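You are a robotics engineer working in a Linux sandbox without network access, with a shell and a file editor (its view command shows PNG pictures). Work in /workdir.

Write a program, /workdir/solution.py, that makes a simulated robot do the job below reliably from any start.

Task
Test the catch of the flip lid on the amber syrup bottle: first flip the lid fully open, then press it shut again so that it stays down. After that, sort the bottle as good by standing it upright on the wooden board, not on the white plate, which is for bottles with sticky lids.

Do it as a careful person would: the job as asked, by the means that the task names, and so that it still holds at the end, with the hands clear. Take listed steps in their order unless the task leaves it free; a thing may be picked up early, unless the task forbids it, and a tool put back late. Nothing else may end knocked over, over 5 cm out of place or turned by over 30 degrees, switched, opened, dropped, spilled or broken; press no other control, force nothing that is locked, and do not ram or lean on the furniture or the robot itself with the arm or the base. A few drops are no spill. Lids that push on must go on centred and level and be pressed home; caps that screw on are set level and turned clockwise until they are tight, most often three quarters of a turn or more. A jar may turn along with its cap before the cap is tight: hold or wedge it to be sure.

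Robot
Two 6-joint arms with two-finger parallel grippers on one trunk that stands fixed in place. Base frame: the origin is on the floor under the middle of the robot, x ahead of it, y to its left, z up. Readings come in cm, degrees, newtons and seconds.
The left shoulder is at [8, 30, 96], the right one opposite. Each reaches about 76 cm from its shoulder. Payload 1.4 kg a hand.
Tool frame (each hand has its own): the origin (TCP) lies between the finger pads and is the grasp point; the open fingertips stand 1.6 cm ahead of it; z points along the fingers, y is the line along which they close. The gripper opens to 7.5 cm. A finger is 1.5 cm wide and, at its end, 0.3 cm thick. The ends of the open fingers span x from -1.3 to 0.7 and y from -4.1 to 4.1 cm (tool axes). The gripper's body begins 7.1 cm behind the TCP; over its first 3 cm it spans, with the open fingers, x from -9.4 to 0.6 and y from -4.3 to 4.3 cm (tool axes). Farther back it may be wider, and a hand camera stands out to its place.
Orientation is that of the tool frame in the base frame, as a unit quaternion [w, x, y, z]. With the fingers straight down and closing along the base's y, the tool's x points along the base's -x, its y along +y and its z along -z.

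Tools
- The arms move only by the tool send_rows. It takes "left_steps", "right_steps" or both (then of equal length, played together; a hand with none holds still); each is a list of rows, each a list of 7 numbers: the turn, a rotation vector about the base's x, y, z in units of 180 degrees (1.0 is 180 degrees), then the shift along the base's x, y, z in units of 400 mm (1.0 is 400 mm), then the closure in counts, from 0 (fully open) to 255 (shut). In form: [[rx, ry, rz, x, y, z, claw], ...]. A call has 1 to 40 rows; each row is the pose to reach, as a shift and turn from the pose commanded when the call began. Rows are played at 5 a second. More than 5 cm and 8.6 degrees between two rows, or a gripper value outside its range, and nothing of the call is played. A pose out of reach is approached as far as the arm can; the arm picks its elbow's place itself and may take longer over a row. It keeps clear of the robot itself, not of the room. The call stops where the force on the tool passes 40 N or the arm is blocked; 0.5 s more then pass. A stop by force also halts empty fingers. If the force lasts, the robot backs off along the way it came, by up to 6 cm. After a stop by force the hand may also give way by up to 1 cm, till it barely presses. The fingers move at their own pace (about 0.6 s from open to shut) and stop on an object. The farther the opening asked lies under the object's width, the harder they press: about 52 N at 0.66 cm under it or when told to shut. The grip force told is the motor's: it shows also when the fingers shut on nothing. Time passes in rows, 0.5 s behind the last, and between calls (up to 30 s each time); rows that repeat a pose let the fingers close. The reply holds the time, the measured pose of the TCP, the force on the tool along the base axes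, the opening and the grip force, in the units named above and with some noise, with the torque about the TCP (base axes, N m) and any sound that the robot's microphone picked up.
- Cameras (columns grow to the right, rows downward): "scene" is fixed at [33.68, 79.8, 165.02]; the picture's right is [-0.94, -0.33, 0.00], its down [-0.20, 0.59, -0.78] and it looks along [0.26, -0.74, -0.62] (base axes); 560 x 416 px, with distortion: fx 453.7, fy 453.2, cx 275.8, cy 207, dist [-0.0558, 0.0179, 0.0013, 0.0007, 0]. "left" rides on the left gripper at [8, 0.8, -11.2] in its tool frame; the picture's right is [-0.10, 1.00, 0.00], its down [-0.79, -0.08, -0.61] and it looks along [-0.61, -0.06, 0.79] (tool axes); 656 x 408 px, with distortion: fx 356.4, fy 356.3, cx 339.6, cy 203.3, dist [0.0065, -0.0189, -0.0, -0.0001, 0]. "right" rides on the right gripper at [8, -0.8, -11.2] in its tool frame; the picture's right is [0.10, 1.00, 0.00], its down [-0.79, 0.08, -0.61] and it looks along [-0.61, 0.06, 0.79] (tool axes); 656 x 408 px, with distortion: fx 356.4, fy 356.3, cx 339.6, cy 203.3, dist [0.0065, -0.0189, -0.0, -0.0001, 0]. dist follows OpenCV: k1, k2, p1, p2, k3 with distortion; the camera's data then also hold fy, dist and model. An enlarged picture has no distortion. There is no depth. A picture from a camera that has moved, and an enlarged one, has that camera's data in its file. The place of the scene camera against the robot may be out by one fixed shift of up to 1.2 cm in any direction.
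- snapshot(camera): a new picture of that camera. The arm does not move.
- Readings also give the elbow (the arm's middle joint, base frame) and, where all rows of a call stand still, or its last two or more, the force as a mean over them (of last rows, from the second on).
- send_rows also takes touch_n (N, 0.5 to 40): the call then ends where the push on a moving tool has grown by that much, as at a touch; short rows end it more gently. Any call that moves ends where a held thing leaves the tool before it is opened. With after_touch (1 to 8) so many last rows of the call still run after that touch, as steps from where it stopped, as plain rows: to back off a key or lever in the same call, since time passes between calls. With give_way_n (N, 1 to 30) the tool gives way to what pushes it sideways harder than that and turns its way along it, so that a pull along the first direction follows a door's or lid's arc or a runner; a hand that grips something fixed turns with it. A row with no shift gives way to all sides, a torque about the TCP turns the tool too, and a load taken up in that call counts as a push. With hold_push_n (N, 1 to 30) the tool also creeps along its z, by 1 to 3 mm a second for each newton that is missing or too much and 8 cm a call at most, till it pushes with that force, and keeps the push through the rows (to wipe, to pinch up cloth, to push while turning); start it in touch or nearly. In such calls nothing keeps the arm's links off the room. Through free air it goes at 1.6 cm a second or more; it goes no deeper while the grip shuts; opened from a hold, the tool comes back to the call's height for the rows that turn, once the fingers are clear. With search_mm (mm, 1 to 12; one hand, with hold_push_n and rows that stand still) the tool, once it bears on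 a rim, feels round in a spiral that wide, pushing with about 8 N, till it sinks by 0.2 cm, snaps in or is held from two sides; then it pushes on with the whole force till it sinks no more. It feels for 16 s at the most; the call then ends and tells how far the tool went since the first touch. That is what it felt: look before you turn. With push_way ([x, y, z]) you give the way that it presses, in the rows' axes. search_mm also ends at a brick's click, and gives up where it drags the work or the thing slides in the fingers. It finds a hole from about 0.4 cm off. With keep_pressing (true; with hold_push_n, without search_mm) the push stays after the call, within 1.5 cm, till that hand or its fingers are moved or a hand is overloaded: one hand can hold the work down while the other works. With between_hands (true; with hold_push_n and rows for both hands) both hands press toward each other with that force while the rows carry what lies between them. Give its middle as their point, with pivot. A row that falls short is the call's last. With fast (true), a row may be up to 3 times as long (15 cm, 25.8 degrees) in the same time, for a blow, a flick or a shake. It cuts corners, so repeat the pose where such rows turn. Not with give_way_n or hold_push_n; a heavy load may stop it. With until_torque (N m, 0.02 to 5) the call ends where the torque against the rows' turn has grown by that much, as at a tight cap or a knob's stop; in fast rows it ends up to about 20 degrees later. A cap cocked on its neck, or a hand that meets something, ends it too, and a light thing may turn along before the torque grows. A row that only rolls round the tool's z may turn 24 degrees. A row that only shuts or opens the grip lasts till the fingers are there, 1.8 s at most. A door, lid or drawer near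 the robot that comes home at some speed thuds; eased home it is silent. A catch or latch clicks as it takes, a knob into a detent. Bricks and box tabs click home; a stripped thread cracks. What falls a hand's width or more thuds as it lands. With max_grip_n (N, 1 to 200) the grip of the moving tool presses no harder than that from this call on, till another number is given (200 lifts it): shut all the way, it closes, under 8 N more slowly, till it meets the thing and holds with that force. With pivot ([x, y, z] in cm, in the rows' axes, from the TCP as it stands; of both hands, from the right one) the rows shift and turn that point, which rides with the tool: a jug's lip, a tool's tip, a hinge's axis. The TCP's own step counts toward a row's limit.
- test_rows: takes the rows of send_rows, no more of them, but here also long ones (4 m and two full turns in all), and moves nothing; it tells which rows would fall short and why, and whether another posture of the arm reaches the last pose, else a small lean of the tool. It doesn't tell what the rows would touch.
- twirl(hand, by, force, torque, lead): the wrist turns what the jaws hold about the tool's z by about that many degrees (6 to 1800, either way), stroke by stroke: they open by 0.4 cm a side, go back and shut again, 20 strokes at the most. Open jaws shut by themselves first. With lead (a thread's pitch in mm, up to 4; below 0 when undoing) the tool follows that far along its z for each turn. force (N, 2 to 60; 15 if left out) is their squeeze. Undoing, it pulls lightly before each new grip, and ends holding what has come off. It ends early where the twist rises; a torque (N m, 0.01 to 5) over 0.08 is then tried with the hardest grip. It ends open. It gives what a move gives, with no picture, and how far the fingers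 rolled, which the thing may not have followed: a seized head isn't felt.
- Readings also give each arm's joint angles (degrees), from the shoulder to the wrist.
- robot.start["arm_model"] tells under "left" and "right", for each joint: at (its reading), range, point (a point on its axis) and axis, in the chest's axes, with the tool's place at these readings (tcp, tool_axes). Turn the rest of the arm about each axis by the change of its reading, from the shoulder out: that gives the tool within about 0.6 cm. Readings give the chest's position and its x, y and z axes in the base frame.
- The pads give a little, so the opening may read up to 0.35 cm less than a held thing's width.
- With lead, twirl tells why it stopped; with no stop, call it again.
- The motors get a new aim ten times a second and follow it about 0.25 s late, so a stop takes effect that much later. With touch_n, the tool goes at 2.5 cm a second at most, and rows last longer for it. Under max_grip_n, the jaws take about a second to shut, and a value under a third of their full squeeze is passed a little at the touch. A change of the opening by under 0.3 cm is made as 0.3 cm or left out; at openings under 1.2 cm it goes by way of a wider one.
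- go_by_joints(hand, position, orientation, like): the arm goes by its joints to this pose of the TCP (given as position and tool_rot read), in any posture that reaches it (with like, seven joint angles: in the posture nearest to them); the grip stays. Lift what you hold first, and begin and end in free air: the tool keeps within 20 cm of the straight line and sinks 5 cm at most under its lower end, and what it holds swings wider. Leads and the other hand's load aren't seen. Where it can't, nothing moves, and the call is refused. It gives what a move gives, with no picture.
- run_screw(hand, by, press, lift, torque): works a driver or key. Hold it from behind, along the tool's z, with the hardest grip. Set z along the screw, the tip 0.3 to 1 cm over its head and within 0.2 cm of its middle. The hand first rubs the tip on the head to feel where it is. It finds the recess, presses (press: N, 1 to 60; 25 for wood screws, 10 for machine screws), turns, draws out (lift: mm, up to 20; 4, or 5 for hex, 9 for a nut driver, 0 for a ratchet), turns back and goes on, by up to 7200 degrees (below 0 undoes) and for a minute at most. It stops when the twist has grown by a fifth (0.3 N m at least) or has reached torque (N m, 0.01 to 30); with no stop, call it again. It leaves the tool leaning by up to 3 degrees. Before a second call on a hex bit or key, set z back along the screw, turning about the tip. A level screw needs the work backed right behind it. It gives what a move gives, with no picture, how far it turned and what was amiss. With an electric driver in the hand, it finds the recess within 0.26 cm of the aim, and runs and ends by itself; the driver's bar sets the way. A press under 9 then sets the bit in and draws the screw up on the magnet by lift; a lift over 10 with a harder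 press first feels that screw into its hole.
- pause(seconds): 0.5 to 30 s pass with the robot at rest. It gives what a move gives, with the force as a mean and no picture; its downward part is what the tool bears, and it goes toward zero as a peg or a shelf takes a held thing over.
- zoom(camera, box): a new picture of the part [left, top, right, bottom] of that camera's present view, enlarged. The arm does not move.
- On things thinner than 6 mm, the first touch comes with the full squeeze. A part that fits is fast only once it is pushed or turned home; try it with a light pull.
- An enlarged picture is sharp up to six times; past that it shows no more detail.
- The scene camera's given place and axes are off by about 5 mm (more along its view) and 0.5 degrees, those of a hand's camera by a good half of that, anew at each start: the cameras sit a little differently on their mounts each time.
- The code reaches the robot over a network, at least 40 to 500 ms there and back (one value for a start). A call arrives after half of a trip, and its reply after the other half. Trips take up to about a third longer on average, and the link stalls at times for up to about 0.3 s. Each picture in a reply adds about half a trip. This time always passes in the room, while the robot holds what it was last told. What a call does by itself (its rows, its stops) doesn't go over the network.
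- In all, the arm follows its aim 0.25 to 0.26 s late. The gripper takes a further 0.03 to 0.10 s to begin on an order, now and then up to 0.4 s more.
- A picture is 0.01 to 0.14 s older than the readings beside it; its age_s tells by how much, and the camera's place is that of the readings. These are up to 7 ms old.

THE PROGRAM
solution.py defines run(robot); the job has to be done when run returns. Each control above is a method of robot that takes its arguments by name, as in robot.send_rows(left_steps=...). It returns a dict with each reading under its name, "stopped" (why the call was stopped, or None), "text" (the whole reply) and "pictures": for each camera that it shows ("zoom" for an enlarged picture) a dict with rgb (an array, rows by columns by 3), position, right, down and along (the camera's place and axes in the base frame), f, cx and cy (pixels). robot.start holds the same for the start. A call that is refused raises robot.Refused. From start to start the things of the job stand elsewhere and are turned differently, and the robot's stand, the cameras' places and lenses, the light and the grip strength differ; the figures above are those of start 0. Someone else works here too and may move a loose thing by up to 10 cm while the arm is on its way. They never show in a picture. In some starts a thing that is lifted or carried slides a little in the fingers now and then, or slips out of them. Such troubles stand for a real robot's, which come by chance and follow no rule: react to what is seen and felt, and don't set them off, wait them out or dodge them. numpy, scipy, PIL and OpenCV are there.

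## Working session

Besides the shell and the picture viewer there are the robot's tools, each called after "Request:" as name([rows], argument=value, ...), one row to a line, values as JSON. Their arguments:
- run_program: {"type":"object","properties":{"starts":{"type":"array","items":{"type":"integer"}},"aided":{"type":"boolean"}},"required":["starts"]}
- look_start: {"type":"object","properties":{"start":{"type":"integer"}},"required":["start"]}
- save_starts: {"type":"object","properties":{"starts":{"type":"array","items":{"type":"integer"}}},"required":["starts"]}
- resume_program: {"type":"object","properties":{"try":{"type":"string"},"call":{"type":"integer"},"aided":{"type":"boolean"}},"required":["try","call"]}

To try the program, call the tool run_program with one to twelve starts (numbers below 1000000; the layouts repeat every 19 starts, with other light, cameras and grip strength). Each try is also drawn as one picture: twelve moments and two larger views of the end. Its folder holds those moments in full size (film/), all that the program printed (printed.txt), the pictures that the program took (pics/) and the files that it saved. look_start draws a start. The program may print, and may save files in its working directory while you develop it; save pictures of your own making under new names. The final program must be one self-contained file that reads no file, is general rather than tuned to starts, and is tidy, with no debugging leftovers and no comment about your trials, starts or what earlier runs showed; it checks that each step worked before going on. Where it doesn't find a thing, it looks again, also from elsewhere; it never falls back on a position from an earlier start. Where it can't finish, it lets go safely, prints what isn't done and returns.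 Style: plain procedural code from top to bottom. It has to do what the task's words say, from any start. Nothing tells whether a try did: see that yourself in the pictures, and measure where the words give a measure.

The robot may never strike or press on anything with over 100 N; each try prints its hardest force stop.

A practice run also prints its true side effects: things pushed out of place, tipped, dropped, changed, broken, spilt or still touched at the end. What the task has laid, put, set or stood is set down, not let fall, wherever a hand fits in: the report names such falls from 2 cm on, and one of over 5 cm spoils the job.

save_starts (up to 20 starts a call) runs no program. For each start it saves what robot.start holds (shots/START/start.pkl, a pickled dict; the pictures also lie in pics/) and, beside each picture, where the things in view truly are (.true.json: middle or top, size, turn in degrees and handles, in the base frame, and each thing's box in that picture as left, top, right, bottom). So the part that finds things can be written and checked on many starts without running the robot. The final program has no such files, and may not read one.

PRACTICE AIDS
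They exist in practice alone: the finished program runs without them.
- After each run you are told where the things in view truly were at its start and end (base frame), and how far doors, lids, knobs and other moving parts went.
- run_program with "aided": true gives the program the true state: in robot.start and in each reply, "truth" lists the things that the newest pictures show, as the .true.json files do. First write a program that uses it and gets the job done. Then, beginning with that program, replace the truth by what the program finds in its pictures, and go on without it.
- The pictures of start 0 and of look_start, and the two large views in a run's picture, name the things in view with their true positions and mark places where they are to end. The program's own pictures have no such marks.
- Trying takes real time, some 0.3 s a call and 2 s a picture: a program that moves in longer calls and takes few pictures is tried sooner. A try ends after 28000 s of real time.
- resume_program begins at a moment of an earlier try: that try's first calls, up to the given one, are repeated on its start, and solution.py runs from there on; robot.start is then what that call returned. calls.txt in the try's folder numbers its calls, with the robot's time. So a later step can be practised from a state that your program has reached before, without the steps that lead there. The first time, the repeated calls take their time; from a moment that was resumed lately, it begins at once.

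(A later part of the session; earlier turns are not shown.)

```bash
cd /workdir/dev; ls -la; wc -l p*.py; cat mk.sh; cat p0_head.py
```

```text
total 54316
drwxr-xr-x 2 agent agent     4096 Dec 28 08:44 .
drwxr-xr-x 8 agent agent     4096 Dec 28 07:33 ..
-rw-r--r-- 1 agent agent      890 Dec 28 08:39 b1.py
-rw-r--r-- 1 agent agent      521 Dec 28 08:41 b2.py
-rw-r--r-- 1 agent agent      682 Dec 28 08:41 b3.py
-rw-r--r-- 1 agent agent     3686 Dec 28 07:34 base.py
-rw-r--r-- 1 agent agent     2923 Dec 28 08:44 dbg.py
-rw-r--r-- 1 agent agent     1240 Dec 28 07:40 e1.py
-rw-r--r-- 1 agent agent     2025 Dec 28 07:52 e2.py
-rw-r--r-- 1 agent agent     2478 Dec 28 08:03 e3.py
-rw-r--r-- 1 agent agent     2686 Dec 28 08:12 e4.py
-rw-r--r-- 1 agent agent     4492 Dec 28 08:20 e5.py
-rw-r--r-- 1 agent agent     1675 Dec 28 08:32 e6.py
-rw-r--r-- 1 agent agent     3325 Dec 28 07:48 fing.pkl
-rw-r--r-- 1 agent agent     3130 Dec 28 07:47 fing.py
-rw-r--r-- 1 agent agent      568 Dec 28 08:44 lib.py
-rw-r--r-- 1 agent agent      726 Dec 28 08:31 m1.py
-rw-r--r-- 1 agent agent      188 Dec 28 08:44 mk.sh
-rw-r--r-- 1 agent agent      797 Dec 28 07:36 mont.py
-rw-r--r-- 1 agent agent     4946 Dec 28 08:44 p0_head.py
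-rw-r--r-- 1 agent agent    12850 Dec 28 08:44 p1_bottle.py
-rw-r--r-- 1 agent agent     3202 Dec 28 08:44 p1b_flat.py
-rw-r--r-- 1 agent agent     9645 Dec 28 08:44 p2_arm.py
-rw-r--r-- 1 agent agent    16941 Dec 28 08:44 p3_task.py
-rw-r--r-- 1 agent agent     1244 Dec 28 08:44 pl.py
-rw-r--r-- 1 agent agent     1105 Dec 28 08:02 r1.py
-rw-r--r-- 1 agent agent 37667256 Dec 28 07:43 shape.pkl
-rw-r--r-- 1 agent agent     3715 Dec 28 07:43 shape.py
-rw-r--r-- 1 agent agent 17756035 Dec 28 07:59 shape2.pkl
-rw-r--r-- 1 agent agent     4335 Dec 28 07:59 shape2.py
-rw-r--r-- 1 agent agent     1597 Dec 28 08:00 t1.py
-rw-r--r-- 1 agent agent      368 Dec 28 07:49 t2.py
-rw-r--r-- 1 agent agent      827 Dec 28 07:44 unwrap.py
-rw-r--r-- 1 agent agent     1203 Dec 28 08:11 v2.py
-rw-r--r-- 1 agent agent     3058 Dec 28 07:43 vis0.py
-rw-r--r-- 1 agent agent     1155 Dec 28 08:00 vlog.py
-rw-r--r-- 1 agent agent      378 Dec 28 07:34 ws.py
  119 p0_head.py
  261 p1_bottle.py
   53 p1b_flat.py
  206 p2_arm.py
  373 p3_task.py
   17 pl.py
 1029 total
cd /workdir/dev
cat p0_head.py p1_bottle.py p1b_flat.py p2_arm.py p3_task.py > final.py
if [ "$1" = final ]; then cp final.py ../solution.py; else cat final.py dbg.py > ../solution.py; fi
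import numpy as np
import cv2
from scipy.ndimage import map_coordinates
from scipy.optimize import least_squares
from scipy.spatial.transform import Rotation

UP = np.array([0.0, 0.0, 1.0])
COUNTER_Z = 89.0
BOARD_HALVES, BOARD_HEIGHT, PLATE_RADIUS = np.array([15.0, 10.0]), 2.2, 10.0
CELL = 0.5
GRID = np.stack(np.meshgrid(np.arange(15, 105, CELL), np.arange(-70, 70, CELL), indexing="ij"), -1)
STIFFNESS = np.array([8000.0, 8000.0, 8000.0, 8000.0, 1000.0, 1000.0, 1000.0])  # of the joints, N cm per radian

# The bottle in its own axes (cm): origin under its middle, x along the hinge, the tab toward -y.
# Rows of the profiles: height, half width, half depth, squareness of the cross-section.
BODY_PROFILE = [[0, 2.9, 1.55, 2.55], [0, 3.28, 1.95, 2.55], [0.12, 3.44, 2.15, 2.55], [0.4, 3.58, 2.27, 2.55],
                [10.1, 3.6, 2.28, 2.55], [10.6, 3.53, 2.21, 2.55], [11.2, 3.36, 2.06, 2.65], [12, 2.97, 1.8, 2.65],
                [13, 2.47, 1.74, 2.45], [14, 1.97, 1.76, 2.25], [14.6, 1.67, 1.64, 2], [15.38, 1.53, 1.53, 2],
                [15.4, 1.8, 1.8, 2], [15.45, 1.84, 1.84, 2], [16.6, 1.84, 1.84, 2], [16.62, 1.7, 1.7, 2]]
LID_PROFILE = [[16.66, 1.5, 1.5, 2], [16.66, 1.78, 1.78, 2], [16.7, 1.82, 1.82, 2], [17.45, 1.82, 1.82, 2],
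               [17.56, 1.77, 1.77, 2], [17.6, 1.66, 1.66, 2], [17.6, 1.4, 1.4, 2]]
# White patches of the labels: side (-1 is the tab's), left, right, bottom, top.
LABELS = [(-1, -2.52, 2.52, 7.5, 9.1), (-1, -3.05, 3.05, 5.85, 6.65), (-1, 0.0, 3.05, 1.6, 2.2), (1, -2.72, 2.72, 2.05, 7.7)]
HINGE = np.array([0.0, 1.9, 16.7])
TAB = np.array([[x, y, z] for x in (-0.7, 0.7) for y in (-2.28, -1.7) for z in (16.87, 17.15)])
WEIGHT = 3.4

SIDE = {"left": 1, "right": -1}
TRAVEL_Z = COUNTER_Z + 24
WORK_SPOT, WORK_YAW = np.array([47.0, -6.0]), -83.0
# The ends of the shut fingers in tool axes: their middle, the corner of the straight side and of the sloped side.
TIP, STRAIGHT_CORNER, SLOPED_CORNER = (0, 0, 1.62), (0.6, 0, 1.62), (-0.7, 0, 1.62)
# Ways to grip the bottle: the fingers' heading in its axes, how high, how far short of its axis, and the width there.
BODY_GRIPS = [{"heading": h, "height": 9.0, "short": 1.6, "width": 4.5} for h in (0, 180)]
CAP_GRIPS = [{"heading": h + k, "height": 15.8, "short": 0.0, "width": 3.7} for h in (90, 270) for k in (0, -24, 24)]
GRIP_PITCH = 18.0


# ---------------------------------------------------------------- geometry

def unit(v):
    v = np.asarray(v, float)
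    return v / np.linalg.norm(v)


def spin(rotvec):
    return cv2.Rodrigues(np.asarray(rotvec, float))[0]


def rotvec(R):
    return Rotation.from_matrix(R).as_rotvec()


def turn(axis, degrees):
    return spin(unit(axis) * np.radians(degrees))


def degrees_between(A, B):
    return np.degrees(np.linalg.norm(rotvec(A @ B.T)))


def swing(a, b):
    """The least turn that takes the direction a to the direction b."""
    axis = np.cross(unit(a), unit(b))
    return spin(axis * np.arccos(np.clip(unit(a) @ unit(b), -1, 1)) / (np.linalg.norm(axis) + 1e-12))


def wrap(degrees):
    return (degrees + 180.0) % 360.0 - 180.0


def bearing(v):
    return np.degrees(np.arctan2(v[1], v[0]))


def level(heading):
    return np.array([np.cos(np.radians(heading)), np.sin(np.radians(heading)), 0.0])


def tool_axes(heading, pitch, roll=0.0):
    """The tool's axes with the fingers along `heading` and `pitch` degrees below level."""
    return turn(UP, heading) @ turn([0, 1, 0], pitch - 90) @ np.diag([-1.0, 1.0, -1.0]) @ turn(UP, roll)


def pose_at(bottle, point, heading, pitch, roll=0.0, part=(0, 0, 0)):
    """The tool's pose that puts its `part` at `point`; the point and the heading are in the bottle's axes."""
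    R = bottle["R"] @ tool_axes(heading, pitch, roll)
    return bottle["p"] + bottle["R"] @ point - R @ part, R


def upright(xy, z, yaw):
    return {"p": np.r_[xy, z], "R": turn(UP, yaw)}


def yaw_of(bottle):
    return bearing(bottle["R"][:, 0])


def project(pic, points):
    d = np.asarray(points, float) - pic["position"]
    depth = np.maximum(d @ pic["along"], 1.0)
    x, y = np.clip(d @ pic["right"] / depth, -1.5, 1.5), np.clip(d @ pic["down"] / depth, -1.5, 1.5)
    if "dist" in pic:
        k1, k2, p1, p2, k3 = pic["dist"]
        r2 = x * x + y * y
        s = 1 + r2 * (k1 + r2 * (k2 + r2 * k3))
        x, y = x * s + 2 * p1 * x * y + p2 * (r2 + 2 * x * x), y * s + p1 * (r2 + 2 * y * y) + 2 * p2 * x * y
    return np.stack([pic["f"] * x + pic["cx"], pic.get("fy", pic["f"]) * y + pic["cy"]], -1)


def ray(pic, pixel):
    K = np.array([[pic["f"], 0, pic["cx"]], [0, pic.get("fy", pic["f"]), pic["cy"]], [0, 0, 1.0]])
    x, y = cv2.undistortPoints(np.array([[pixel]], float), K, np.array(pic.get("dist", np.zeros(5)), float)).ravel()
    return unit(pic["along"] + x * pic["right"] + y * pic["down"])


def sample(image, pixels, outside=np.nan):
    return map_coordinates(image, [pixels[..., 1], pixels[..., 0]], order=1, cval=outside)
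```

```bash
cd /workdir/dev; cat p1_bottle.py p1b_flat.py
```

```text
# ---------------------------------------------------------------- seeing the bottle

def shell(profile):
    """Rings of surface points along a profile, with their normals."""
    profile = np.array(profile, float)
    rows = [profile[0]]
    for a, b in zip(profile[:-1], profile[1:]):
        n = int(max(1, np.ceil((b[0] - a[0]) / 0.25)))
        rows += [a + (b - a) * k / n for k in range(1, n + 1)]
    z, a, b, n = [v[:, None] for v in np.array(rows).T]
    t = np.radians(np.arange(0, 360, 5.0))
    r = (np.abs(np.cos(t)) ** n + np.abs(np.sin(t)) ** n) ** (-1 / n)
    points = np.stack([a * r * np.cos(t), b * r * np.sin(t), z + 0 * r], -1)
    normals = np.cross(np.roll(points, -1, 1) - np.roll(points, 1, 1), np.gradient(points, axis=0))
    return points, normals / np.linalg.norm(normals, axis=-1, keepdims=True)


def on_label(points, margin):
    x, y, z = np.moveaxis(points, -1, 0)
    hit = np.zeros(x.shape, bool)
    for side, left, right, bottom, top in LABELS:
        hit |= (y * side > 0) & (x > left - margin) & (x < right + margin) & (z > bottom - margin) & (z < top + margin)
    return hit


def on_face(side, x, z):
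    return np.stack([x, side * 2.28 * (1 - np.abs(x / 3.59) ** 2.55) ** (1 / 2.55), z], -1)


def face_normals(side, x):
    normals = side * np.cross(UP, on_face(side, x + 0.02, 0 * x) - on_face(side, x - 0.02, 0 * x))
    return normals / np.linalg.norm(normals, axis=-1, keepdims=True)


def label_borders():
    """Points on the borders of the two large white patches, the same a little inward, and their normals."""
    parts = []
    for side, left, right, bottom, top in (LABELS[0], LABELS[3]):
        spots = [(x, z, dx, 0) for x, dx in ((left, 0.05), (right, -0.05)) for z in np.arange(bottom + 0.3, top - 0.2, 0.15)]
        spots += [(x, z, 0, dz) for z, dz in ((bottom, 0.05), (top, -0.05)) for x in np.arange(left + 0.3, right - 0.2, 0.4)]
        x, z, dx, dz = np.array(spots).T
        parts.append([on_face(side, x, z), on_face(side, x + dx, z + dz), face_normals(side, x)])
    return np.concatenate(parts, axis=1)


BODY, LID, BORDERS = shell(BODY_PROFILE), shell(LID_PROFILE), label_borders()


def swung(points, angle):
    """Points of the lid when it is open by `angle` degrees."""
    return (points - HINGE) @ turn([-1, 0, 0], angle).T + HINGE


def prepare(pic):
    """Adds to a picture how amber each pixel is, and where dark things such as the grippers are."""
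    pic = dict(pic)
    c = cv2.GaussianBlur(pic["rgb"].astype(np.float32), (0, 0), 0.7) + 3.0
    green, blue = c[..., 1] / c[..., 0], c[..., 2] / c[..., 0]
    pic["amber"] = (np.clip((0.42 - blue) / 0.16, 0, 1) * np.clip((green - 0.42) / 0.08, 0, 1)
                    * np.clip((1.0 - green) / 0.1, 0, 1) * np.clip((c[..., 0] - 30) / 25, 0, 1))
    dark = ((c.max(-1) < 75) & (pic["amber"] < 0.5)).astype(np.uint8)
    pic["dark"] = cv2.morphologyEx(dark, cv2.MORPH_OPEN, np.ones((9, 9), np.uint8)).astype(np.float32)
    pic["evidence"] = (2 * pic["amber"] - 1) * (1 - pic["dark"])
    pic["planes"] = [cv2.GaussianBlur(np.sqrt(pic["rgb"][..., i] + 8.0), (0, 0), 0.6) for i in range(3)]
    return pic


def painted(pic, solids):
    mask = np.zeros(pic["amber"].shape, np.uint8)
    for solid in solids:
        pixels = np.round(project(pic, solid.reshape(-1, 3)) * 16).astype(np.int32)
        cv2.fillConvexPoly(mask, cv2.convexHull(pixels), 1, shift=4)
    return mask


def lid_solids(p, R, angle):
    return [] if angle is None else [swung(part, angle) @ R.T + p for part in (LID[0], TAB)]


def silhouette(pic, p, R, angle):
    rings = BODY[0][:, ::2] @ R.T + p
    return painted(pic, [rings[i:i + 2] for i in range(len(rings) - 1)] + lid_solids(p, R, angle))


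def rim(pic, points, normals, mask):
    """Which points of a shell lie on the silhouette's border, and the outward directions there."""
    view = points - pic["position"]
    facing = (normals * view).sum(-1) / np.linalg.norm(view, axis=-1)
    grazing = np.zeros(facing.shape, bool)
    for axis, shift in ((0, 1), (0, -1), (1, 1), (1, -1)):
        beside = np.roll(facing, shift, axis)
        flips = (facing * beside <= 0) & (np.abs(facing) <= np.abs(beside))
        if axis == 0:
            flips[min(shift, 0)] = False
        grazing |= flips
    pixels = project(pic, points[grazing])
    out = project(pic, points[grazing] + 0.05 * normals[grazing]) - pixels
    out /= np.linalg.norm(out, axis=1, keepdims=True) + 1e-9
    free = sample(mask.astype(np.float32), pixels + 2.2 * out, 1.0) < 0.5
    grazing[grazing] = free
    return grazing, out[free]


def edge_odds(pic, pixels, out, offsets, glint):
    """For offsets along each outward direction: how much the picture there looks like the amber's border."""
    pad = 2 * (glint + 4)
    s = np.arange(offsets[0] - pad / 2, offsets[-1] + pad / 2 + 0.01, 0.5)
    line = pixels[:, None] + out[:, None] * s[:, None]
    amber = sample(pic["amber"], line, 0.0)
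    colour = np.stack([sample(plane, line, 0.0) for plane in pic["planes"]], -1)
    hidden = sample(pic["dark"], line, 1.0)
    k = np.arange(pad, len(s) - pad)
    slope = np.linalg.norm(np.roll(colour, -2, 1) - np.roll(colour, 2, 1), axis=-1)
    crest = (slope[:, k] / (np.max([slope[:, k + i] for i in range(-4, 5)], 0) + 1e-6)) ** 8
    inside, outside = amber[:, k - 3] + amber[:, k - 6], amber[:, k + 4] + amber[:, k + 7]
    near = np.max([amber[:, k - i] for i in range(2, pad, 2)], 0)
    odds = crest * np.tanh(slope[:, k] / 1.2) * (1 - outside / 2) * (0.15 + 0.25 * inside + 0.35 * near)
    return odds * (1 - hidden[:, k + 6])


def expected(pic, p, R, angle):
    """The bottle as it should look: 1 where amber, -1 on the labels' white, -0.5 just around it."""
    mask = silhouette(pic, p, R, angle)
    width = 2 * max(3, int(0.6 * pic["f"] / np.linalg.norm(p + 9 * UP - pic["position"]))) + 1
    image = np.where(mask, 1.0, -0.5 * cv2.dilate(mask, np.ones((width, width), np.uint8))).astype(np.float32)
    for side, left, right, bottom, top in LABELS:
        x = np.linspace(left, right, 25)
        low, high = (on_face(side, x, z + 0 * x) @ R.T + p for z in (bottom, top))
        facing = (face_normals(side, x) @ R.T * (pic["position"] - low)).sum(-1) > 0
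        if facing.sum() > 1:
            border = project(pic, np.vstack([low[facing], high[facing][::-1]]))
            cv2.fillPoly(image, [np.round(border * 16).astype(np.int32)], -1.0 if top - bottom > 1 else 0.0, shift=4)
    return image


def likeness(pic, p, R, angle):
    """How well the picture shows the bottle so placed (1 at best), and what share of it is in sight."""
    image = expected(pic, p, R, angle)
    score = (image * pic["evidence"]).sum() / ((np.abs(image) * (1 - pic["dark"])).sum() + 1e-6)
    return score, 1 - sample(pic["dark"], project(pic, BODY[0][:, ::6] @ R.T + p), 1.0).mean()


def slide_onto(pic, p, R, angle, reach):
    """Shifts the model across the view, by up to `reach` cm, to where it matches the picture best."""
    image = expected(pic, p, R, angle)
    x, y, w, h = cv2.boundingRect((image != 0).astype(np.uint8))
    if w == 0:
        return p
    scale = pic["f"] / max((p + 9 * UP - pic["position"]) @ pic["along"], 8.0)
    m = int(reach * scale) + 1
    match = cv2.matchTemplate(np.pad(pic["evidence"], m)[y:y + h + 2 * m, x:x + w + 2 * m], image[y:y + h, x:x + w], cv2.TM_CCORR)
    du, dv = np.array(cv2.minMaxLoc(match)[3]) - m
    return p + (du * pic["right"] + dv * pic["down"]) / scale


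def model_edges(pic, p, R, angle):
    """The model's points that should show as edges, and their directions away from the amber."""
    mask = silhouette(pic, p, R, angle)
    chosen, out = rim(pic, BODY[0] @ R.T + p, BODY[1] @ R.T, mask)
    keep = ~on_label(BODY[0][chosen], 0.3) & ((BODY[0][chosen][:, 2] < 16.3) | (angle is not None))
    points, out = [BODY[0][chosen][keep]], [out[keep]]
    if angle is not None:
        lid = swung(LID[0], angle)
        chosen, lid_out = rim(pic, lid @ R.T + p, LID[1] @ (R @ turn([-1, 0, 0], angle)).T, mask)
        points.append(lid[chosen])
        out.append(lid_out)
    view = pic["position"] - (BORDERS[0] @ R.T + p)
    shown = (BORDERS[2] @ R.T * view).sum(-1) > 0.3 * np.linalg.norm(view, axis=-1)
    inward = project(pic, BORDERS[1][shown] @ R.T + p) - project(pic, BORDERS[0][shown] @ R.T + p)
    points.append(BORDERS[0][shown])
    out.append(inward / (np.linalg.norm(inward, axis=1, keepdims=True) + 1e-9))
    return np.vstack(points), np.vstack(out)


def fit_bottle(pic, p, R, angle, reaches, prior):
    """Draws the model onto the picture's edges, from `reaches` cm off. With angle None the lid is left out."""
    for reach in reaches:
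        if reach > 1:
            p, reach = slide_onto(pic, p, R, angle, reach), 0.8
        points, out = model_edges(pic, p, R, angle)
        if len(points) < 30:
            return None
        middle = p + 9 * R[:, 2]
        scale = pic["f"] / max((middle - pic["position"]) @ pic["along"], 8.0)
        offsets = np.arange(-1, 1.001, 0.5 / np.ceil(reach * scale + 2)) * np.ceil(reach * scale + 2)
        pixels = project(pic, points @ R.T + p)
        odds = edge_odds(pic, pixels, out, offsets, int(0.25 * scale))

        def placed(x):
            dR = spin(x[3:] / 10)
            return middle + dR @ (p - middle) + x[:3], dR @ R

        def shifts(x):
            q, S = placed(x)
            return np.r_[((project(pic, points @ S.T + q) - pixels) * out).sum(1), prior(q, S)]

        n, x, now = len(points), np.zeros(6), shifts(np.zeros(6))
        J = np.array([(shifts(0.01 * e) - now) / 0.01 for e in np.eye(6)]).T
        for blur in np.geomspace(max(reach * scale / 1.5, 0.8), max(reach * scale / 5, 0.8), 12):
            at = now + J @ x
            pull = odds ** (1 + (blur > 3)) * np.exp(-0.5 * ((offsets - at[:n, None]) / blur) ** 2)
            support = pull.sum(1)
            weight = np.r_[support / (support + 0.4) / (2 + 0.5 * blur) ** 2, np.ones(len(now) - n)]
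            miss = np.r_[pull @ offsets / (support + 1e-9), np.zeros(len(now) - n)] - at
            x = x + np.linalg.solve(J.T @ (J * weight[:, None]) + 0.05 * np.eye(6), J.T @ (weight * miss))
        p, R = placed(x)
    score, shown = likeness(pic, p, R, angle)
    return {"p": p, "R": R, "score": score, "shown": shown, "edges": (support / (support + 0.4)).mean()}


def amber_blobs(pic):
    mask = cv2.morphologyEx((pic["amber"] > 0.6).astype(np.uint8), cv2.MORPH_OPEN, np.ones((3, 3), np.uint8))
    count, labels, stats, _ = cv2.connectedComponentsWithStats(mask)
    largest = sorted(range(1, count), key=lambda i: -stats[i, 4])[:4]
    return [np.argwhere(labels == i)[:, ::-1].astype(float) for i in largest if stats[i, 4] >= 60]


def standing(pivot, foot_z, lean_deg, foot_cm):
    """Expects an upright bottle at a known height, seen by a camera that may be turned wrongly about `pivot`."""
    def prior(p, R):
        foot = pivot + swing(R[:, 2], UP) @ (p - pivot)
        return np.r_[np.degrees(R[:2, 2]) / lean_deg, (foot[2] - foot_z) / foot_cm]
    return prior


def sound(fit):
    return bool(fit) and fit["score"] > 0.62 and fit["edges"] > 0.5


def search_bottle(pic, angle, prior):
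    """Looks for the upright bottle anywhere in the picture."""
    best = None
    for blob in amber_blobs(pic):
        way = ray(pic, blob.mean(0))
        up = unit(project(pic, pic["position"] + 50 * way + UP) - project(pic, pic["position"] + 50 * way))
        height = blob @ up
        top = ray(pic, blob[height > height.max() - 0.08 * np.ptp(height)].mean(0))
        span = np.ptp(height) * (way @ pic["along"]) ** 1.5 / pic["f"]
        ranges = [(17.6 * np.hypot(*way[:2]) + 4.5 * abs(way[2])) / max(span, 1e-3)]
        if top[2] < -0.2:
            ranges.append((COUNTER_Z + 17.4 - pic["position"][2]) / top[2])
        for distance in ranges:
            p = pic["position"] + top * distance * (way[:2] @ way[:2] / (top[:2] @ top[:2]) if distance == ranges[0] else 1) ** 0.5 - 17.2 * UP
            if not (20 < p[0] < 100 and abs(p[1]) < 70 and abs(p[2] - COUNTER_Z) < 12):
                continue
            for yaw in range(0, 360, 45):
                fit = fit_bottle(pic, p, turn(UP, yaw), angle, (3, 1.1, 0.3), prior)
                if fit and (best is None or fit["score"] * fit["shown"] ** 0.1 > best["score"] * best["shown"] ** 0.1):
                    best = fit
        if best and best["score"] > 0.65:
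            break
    return best and fit_bottle(pic, best["p"], best["R"], angle, (0.4, 0.2), prior)



def lid_angle(pic, p, R):
    """By how many degrees the lid stands open on the bottle so placed."""
    evidence = pic["evidence"] * (1 - silhouette(pic, p, R, None))
    angles = np.arange(0, 151, 2.0)
    return angles[np.argmax([(evidence * painted(pic, lid_solids(p, R, angle))).sum() for angle in angles])]

# ---------------------------------------------------------------- seeing the counter, the board and the plate

def top_view(pic):
    """The picture laid out on GRID: where it shows the speckled counter, the wood and the white china."""
    points = np.dstack([GRID, np.full(GRID.shape[:2], COUNTER_Z + 0.65 * BOARD_HEIGHT)])
    colour = np.dstack([sample(pic["rgb"][..., i].astype(np.float32), project(pic, points)) for i in range(3)])
    seen = np.isfinite(colour[..., 0]) & ((points - pic["position"]) @ pic["along"] > 5)
    colour = np.log(np.nan_to_num(colour) + 10)
    fine = cv2.GaussianBlur(colour[..., 1], (0, 0), 0.5) - cv2.medianBlur(colour[..., 1], 5)
    rough = cv2.medianBlur(cv2.blur(np.abs(fine), (3, 3)), 5)
    speckled, smooth = seen & (rough > 0.04), seen & (rough < 0.03)
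    if speckled.any():
        colour = cv2.medianBlur(colour, 3) - np.median(colour[speckled], axis=0)
    light, red, blue = colour[..., 1], colour[..., 0] - colour[..., 1], colour[..., 2] - colour[..., 1]
    plain = (np.abs(cv2.blur(light, (7, 7))) < 0.45) & (np.abs(cv2.blur(blue, (5, 5))) < 0.15)
    return {"counter": cv2.morphologyEx((speckled & plain).astype(np.uint8), cv2.MORPH_OPEN, np.ones((5, 5), np.uint8)) > 0,
            "board": smooth & (np.abs(red - 0.1) < 0.055) & (np.abs(blue + 0.11) < 0.1) & (np.abs(light - 0.2) < 0.55),
            "plate": smooth & (red < -0.05) & (blue > 0.14) & (light > 0.3)}


def outside(flat, xy):
    """How far points lie outside the board's or the plate's outline; below zero within it."""
    d = np.abs((xy - flat["xy"]) @ turn(UP, flat["yaw"])[:2, :2])
    if flat["name"] == "plate":
        return np.linalg.norm(d, axis=-1) - PLATE_RADIUS
    d = d - BOARD_HALVES
    return np.linalg.norm(np.maximum(d, 0), axis=-1) + np.minimum(d.max(-1), 0)


def find_flat(view, name):
    """The best place for the board's or the plate's outline in a top view, or None if too little of it shows."""
    thing, counter = view[name].astype(np.float32), view["counter"].astype(np.float32)
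    line = np.arange(-22, 22.1, CELL)
    patch = np.stack(np.meshgrid(line, line, indexing="ij"), -1)
    best = None
    for yaw in range(0, 180 if name == "board" else 1, 4):
        gap = outside({"name": name, "xy": np.zeros(2), "yaw": yaw}, patch)
        inner, ring = (gap < 0).astype(np.float32), ((gap > 0.5) & (gap < 3.5)).astype(np.float32)
        match = cv2.filter2D(thing - counter, -1, inner - 0.6 * ring, borderType=cv2.BORDER_CONSTANT)
        at = np.unravel_index(np.argmax(match * (GRID[..., 0] > 38)), match.shape)
        if best is None or match[at] > best["match"]:
            best = {"name": name, "xy": GRID[at], "yaw": yaw, "match": match[at]}
    gap = outside(best, GRID)
    best["shown"] = thing[gap < 0].sum() / inner.sum()
    framed = counter[(gap > 0.5) & (gap < 3.5)].sum() / ring.sum()
    return best if best["shown"] > 0.25 and framed > 0.12 and counter[gap < -1.5].mean() < 0.12 else None


def front_edge(view):
    """The x at which the counter begins."""
    share = view["counter"][:, np.abs(GRID[0, :, 1]) < 30].mean(1)
    return GRID[np.argmax(cv2.blur(share, (1, 9)).ravel() > 0.3 * np.percentile(share, 85)), 0, 0]
```

```bash
cd /workdir/dev; cat p2_arm.py
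```

```text
# ---------------------------------------------------------------- the arms

class Trouble(Exception):
    """A step did not work out."""


def read_pose(reply, hand):
    w, x, y, z = reply[hand + "_tool_rot"]
    return np.array(reply[hand + "_position"], float), Rotation.from_quat([x, y, z, w]).as_matrix()


def forward(job, hand, angles):
    """The tool's pose and the joints' places at these joint angles."""
    model = job["robot"].start["arm_model"][hand]
    R, t, joints = np.eye(3), np.array(job["robot"].start["chest position"], float), []
    for point, axis, at, angle in zip(np.array(model["point"]), np.array(model["axis"]), model["at"], angles):
        joints.append((R @ point + t, R @ axis))
        step = spin(axis * np.radians(angle - at))
        t, R = t + R @ (point - step @ point), R @ step
    return R @ model["tcp"] + t, R @ np.array(model["tool_axes"]).T, np.array(joints)


def solve(job, hand, p, R):
    """The joint angles for this pose of the tool, or None."""
    angles = np.array([-SIDE[hand] * bearing(p - [6, 30 * SIDE[hand], 0]), 15, 0, 90, 20, 90, 0])
    for _ in range(30):
        q, S, joints = forward(job, hand, angles)
        miss = np.r_[p - q, 20 * rotvec(R @ S.T)]
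        if np.linalg.norm(miss) < 0.05:
            return angles
        J = np.radians(np.hstack([np.cross(joints[:, 1], q - joints[:, 0]), 20 * joints[:, 1]]).T)
        change = J.T @ np.linalg.solve(J @ J.T + 1e-4 * np.eye(6), miss)
        angles = angles + change * min(1, 25 / np.abs(change).max())
    return None


def slack(job, hand, pose):
    """By how many degrees the joints stay inside their ranges, and the elbow bent, at this pose."""
    angles = solve(job, hand, *pose)
    if angles is None:
        return -99.0
    low, high = np.array(job["robot"].start["arm_model"][hand]["range"]).T
    return min(np.minimum(angles - low, high - angles)[high > low].min(), angles[3] - 20)


def tool_pose(job, hand):
    """The tool's pose as read, with the lean put right that its camera has shown."""
    p, R = read_pose(job["reply"], hand)
    return p, job["lean"][hand] @ R


def aim_for(job, hand, pose, force=None, part=(0, 0, 0)):
    """Where to aim the springy joints so that the tool stands at `pose` while its `part` presses with `force`."""
    p, R = pose[0], job["lean"][hand].T @ pose[1]
    if force is not None:
        angles = solve(job, hand, p, R)
        if angles is None:
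            raise Trouble(f"the {hand} arm cannot reach so far")
        q, S, joints = forward(job, hand, angles)
        torques = np.cross(joints[:, 1], q + S @ part - joints[:, 0]) @ force
        bent_q, bent_S, _ = forward(job, hand, angles + np.degrees(torques / STIFFNESS))
        p, R = p + bent_q - q, bent_S @ S.T @ R
    shift, twist = job["trim"][hand]
    return p + shift, twist @ R


def blend(a, b, share):
    return a[0] + share * (b[0] - a[0]), spin(share * rotvec(b[1] @ a[1].T)) @ a[1]


def steps_between(a, b, step, turn_step):
    return int(np.ceil(max(np.linalg.norm(b[0] - a[0]) / step, degrees_between(a[1], b[1]) / turn_step, 0.5)))


def drive(job, legs, step=3.0, turn_step=7.0, **options):
    """Leads the aims in straight lines through the legs; each leg holds an aim for one hand or for both."""
    rows, here = [], job["aim"]
    for leg in legs:
        n = max(steps_between(here[hand], leg[hand], step, turn_step) for hand in leg)
        rows += [{hand: blend(here[hand], leg[hand], k / n) for hand in leg} for k in range(1, n + 1)]
        here = leg
    for first in range(0, len(rows), 40):
        part, steps = rows[first:first + 40], {}
        for hand in here:
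            p, R = job["aim"][hand]
            steps[hand + "_steps"] = [[*(rotvec(row[hand][1] @ R.T) / np.pi).tolist(), *((row[hand][0] - p) / 40).tolist(),
                                       job["claw"][hand]] for row in part]
        job["reply"] = reply = job["robot"].send_rows(**steps, **options)
        job["aim"].update(part[-1])
        if reply["stopped"]:
            job["aim"] = {hand: read_pose(reply, hand) for hand in SIDE}
            raise Trouble(reply["stopped"])


def move(job, hand, poses, force=None, part=(0, 0, 0), **options):
    drive(job, [{hand: aim_for(job, hand, pose, force, part)} for pose in poses], **options)


def settle(job, hand, pose, within=0.15, **options):
    """Goes to a pose in free air, and trims the aim until the soft joints have really brought the tool there."""
    for _ in range(4):
        move(job, hand, [pose], **options)
        p, R = tool_pose(job, hand)
        miss, twist_miss = pose[0] - p, rotvec(pose[1] @ R.T)
        if np.linalg.norm(miss) < within and np.degrees(np.linalg.norm(twist_miss)) < 8 * within:
            return
        shift, twist = job["trim"][hand]
        if np.linalg.norm(shift + miss) > 2.2:
            raise Trouble(f"something holds the {hand} hand back")
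        job["trim"][hand] = shift + 0.8 * miss, spin(0.8 * twist_miss) @ twist


def set_gap(job, hand, gap):
    job["claw"][hand] = int(np.clip(255 * (1 - gap / 7.5), 0, 255))
    drive(job, [{hand: job["aim"][hand]}] * 2, max_grip_n=45)


def aloft(pose):
    """The pose above this one from which the hand can travel over everything on the counter."""
    return np.r_[pose[0][:2], TRAVEL_Z], tool_axes(bearing(pose[1][:, 2]), 35)


def park(job, hand, out=0.0):
    """Takes a hand that is in free air to its side, from where its camera overlooks the counter."""
    side = SIDE[hand]
    job["aim"][hand], job["trim"][hand] = read_pose(job["reply"], hand), (np.zeros(3), np.eye(3))
    pose = np.array([27 - out / 2, side * (30 + out), COUNTER_Z + 21]), tool_axes(-side * 20, 58)
    if np.linalg.norm(pose[0] - job["aim"][hand][0]) > 2.5:
        move(job, hand, [pose])


# ---------------------------------------------------------------- the hands' cameras

def finger_outline():
    """Points of the open fingers' outline in tool axes, and the direction in which it runs on from each."""
    outer = [(0.6, y, z) for z, y in ((1.5, 4.04), (1, 4.14), (0.5, 4.23), (0, 4.32), (-0.5, 4.4), (-1, 4.5), (-1.5, 4.68), (-2, 4.89))]
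    inner = [(-0.7 - 0.87 * (1.6 - z), 3.79 + max(0, -0.055 * z), z) for z in np.arange(1.5, -2.1, -0.5)]
    points = np.array(outer + inner + [(0.2, 3.76, 1.6), (-0.3, 3.76, 1.6)] + [(0.55, y, 1.63) for y in (3.84, 3.87, 3.9)])
    ways = np.array([(0, -0.25, 1)] * 8 + [(-0.87, 0, -1)] * 8 + [(-1, 0, 0)] * 2 + [(0, -1, 0)] * 3)
    return np.vstack([points, points * [1, -1, 1]]), np.vstack([ways, ways * [-1, 1, -1]])


def mount_error(pic, p, R):
    """How far the camera sits off its given place, in tool axes, judged by where it shows the open fingers."""
    points, ways = finger_outline()
    along = project(pic, (points + 0.02 * ways) @ R.T + p) - project(pic, points @ R.T + p)
    out = along[:, ::-1] * [-1, 1] / np.linalg.norm(along, axis=1, keepdims=True)
    grey = cv2.GaussianBlur(pic["rgb"].mean(-1).astype(np.float32), (0, 0), 0.8)
    best = np.zeros(3)
    for span, step, side in ((1.05, 0.07, 2.5), (0.15, 0.015, 1.2)):
        line = np.arange(-span, span + 1e-6, step)
        shifts = best + np.stack(np.meshgrid(line, line, line), -1).reshape(-1, 3)
        pixels = project(pic, (points - shifts[:, None]) @ R.T + p)
        contrast = sample(grey, pixels + side * out, 0.0) - sample(grey, pixels - side * out, 0.0)
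        best = shifts[np.argmax(np.tanh(contrast / 80).mean(1))]
    return best


def picture(job, camera):
    pic = prepare(job["robot"].snapshot(camera=camera)["pictures"][camera])
    if camera in SIDE:
        tcp, R = read_pose(job["reply"], camera)
        pic["position"] = pic["position"] + R @ job["mount"][camera]
        pic = turned(pic, job["lean"][camera], tcp)
    return pic


def turned(pic, R, pivot):
    """The same picture, taken to come from a camera that is turned by R about `pivot`."""
    return dict(pic, position=pivot + R @ (pic["position"] - pivot), **{way: R @ pic[way] for way in ("right", "down", "along")})


def righted(job, hand, pic, fit):
    """Learns from the upright bottle how the hand truly leans, and returns the bottle with that put right."""
    tcp, lean = read_pose(job["reply"], hand)[0], swing(fit["R"][:, 2], UP)
    job["lean"][hand] = lean @ job["lean"][hand]
    return dict(fit, p=tcp + lean @ (fit["p"] - tcp), R=lean @ fit["R"], lid=lid_angle(pic, fit["p"], fit["R"]))


def near(bottle, degrees, cm):
    """Expects the bottle about as it was last known."""
    def prior(p, R):
        return np.r_[np.degrees(rotvec(R @ bottle["R"].T)) / degrees, (p + 12 * R[:, 2] - bottle["p"] - 12 * UP) / cm]
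    return prior


def look(job, hand, bottle):
    """Measures the standing bottle with a hand's camera from where all of it shows."""
    pic = picture(job, hand)
    prior = standing(read_pose(job["reply"], hand)[0], bottle["p"][2], 4.0, 1.0)
    fit = fit_bottle(pic, bottle["p"], bottle["R"], job["lid"], (4, 1.1, 0.5, 0.2), prior)
    if not sound(fit):
        fit = search_bottle(pic, job["lid"], prior)
    if not sound(fit) or np.degrees(np.arccos(fit["R"][2, 2])) > 10:
        raise Trouble("the bottle is not standing where it was")
    return righted(job, hand, pic, fit)


def look_close(job, hand, bottle, reach):
    """Measures the bottle from near by, where a part of it is hidden."""
    pic = picture(job, hand)
    fit = fit_bottle(pic, bottle["p"], bottle["R"], job["lid"], (reach, 0.5, 0.2), near(bottle, 3.0, reach))
    if not fit or fit["score"] < 0.55 or fit["edges"] < 0.35:
        raise Trouble("the bottle is not where it was")
    return righted(job, hand, pic, fit)
```

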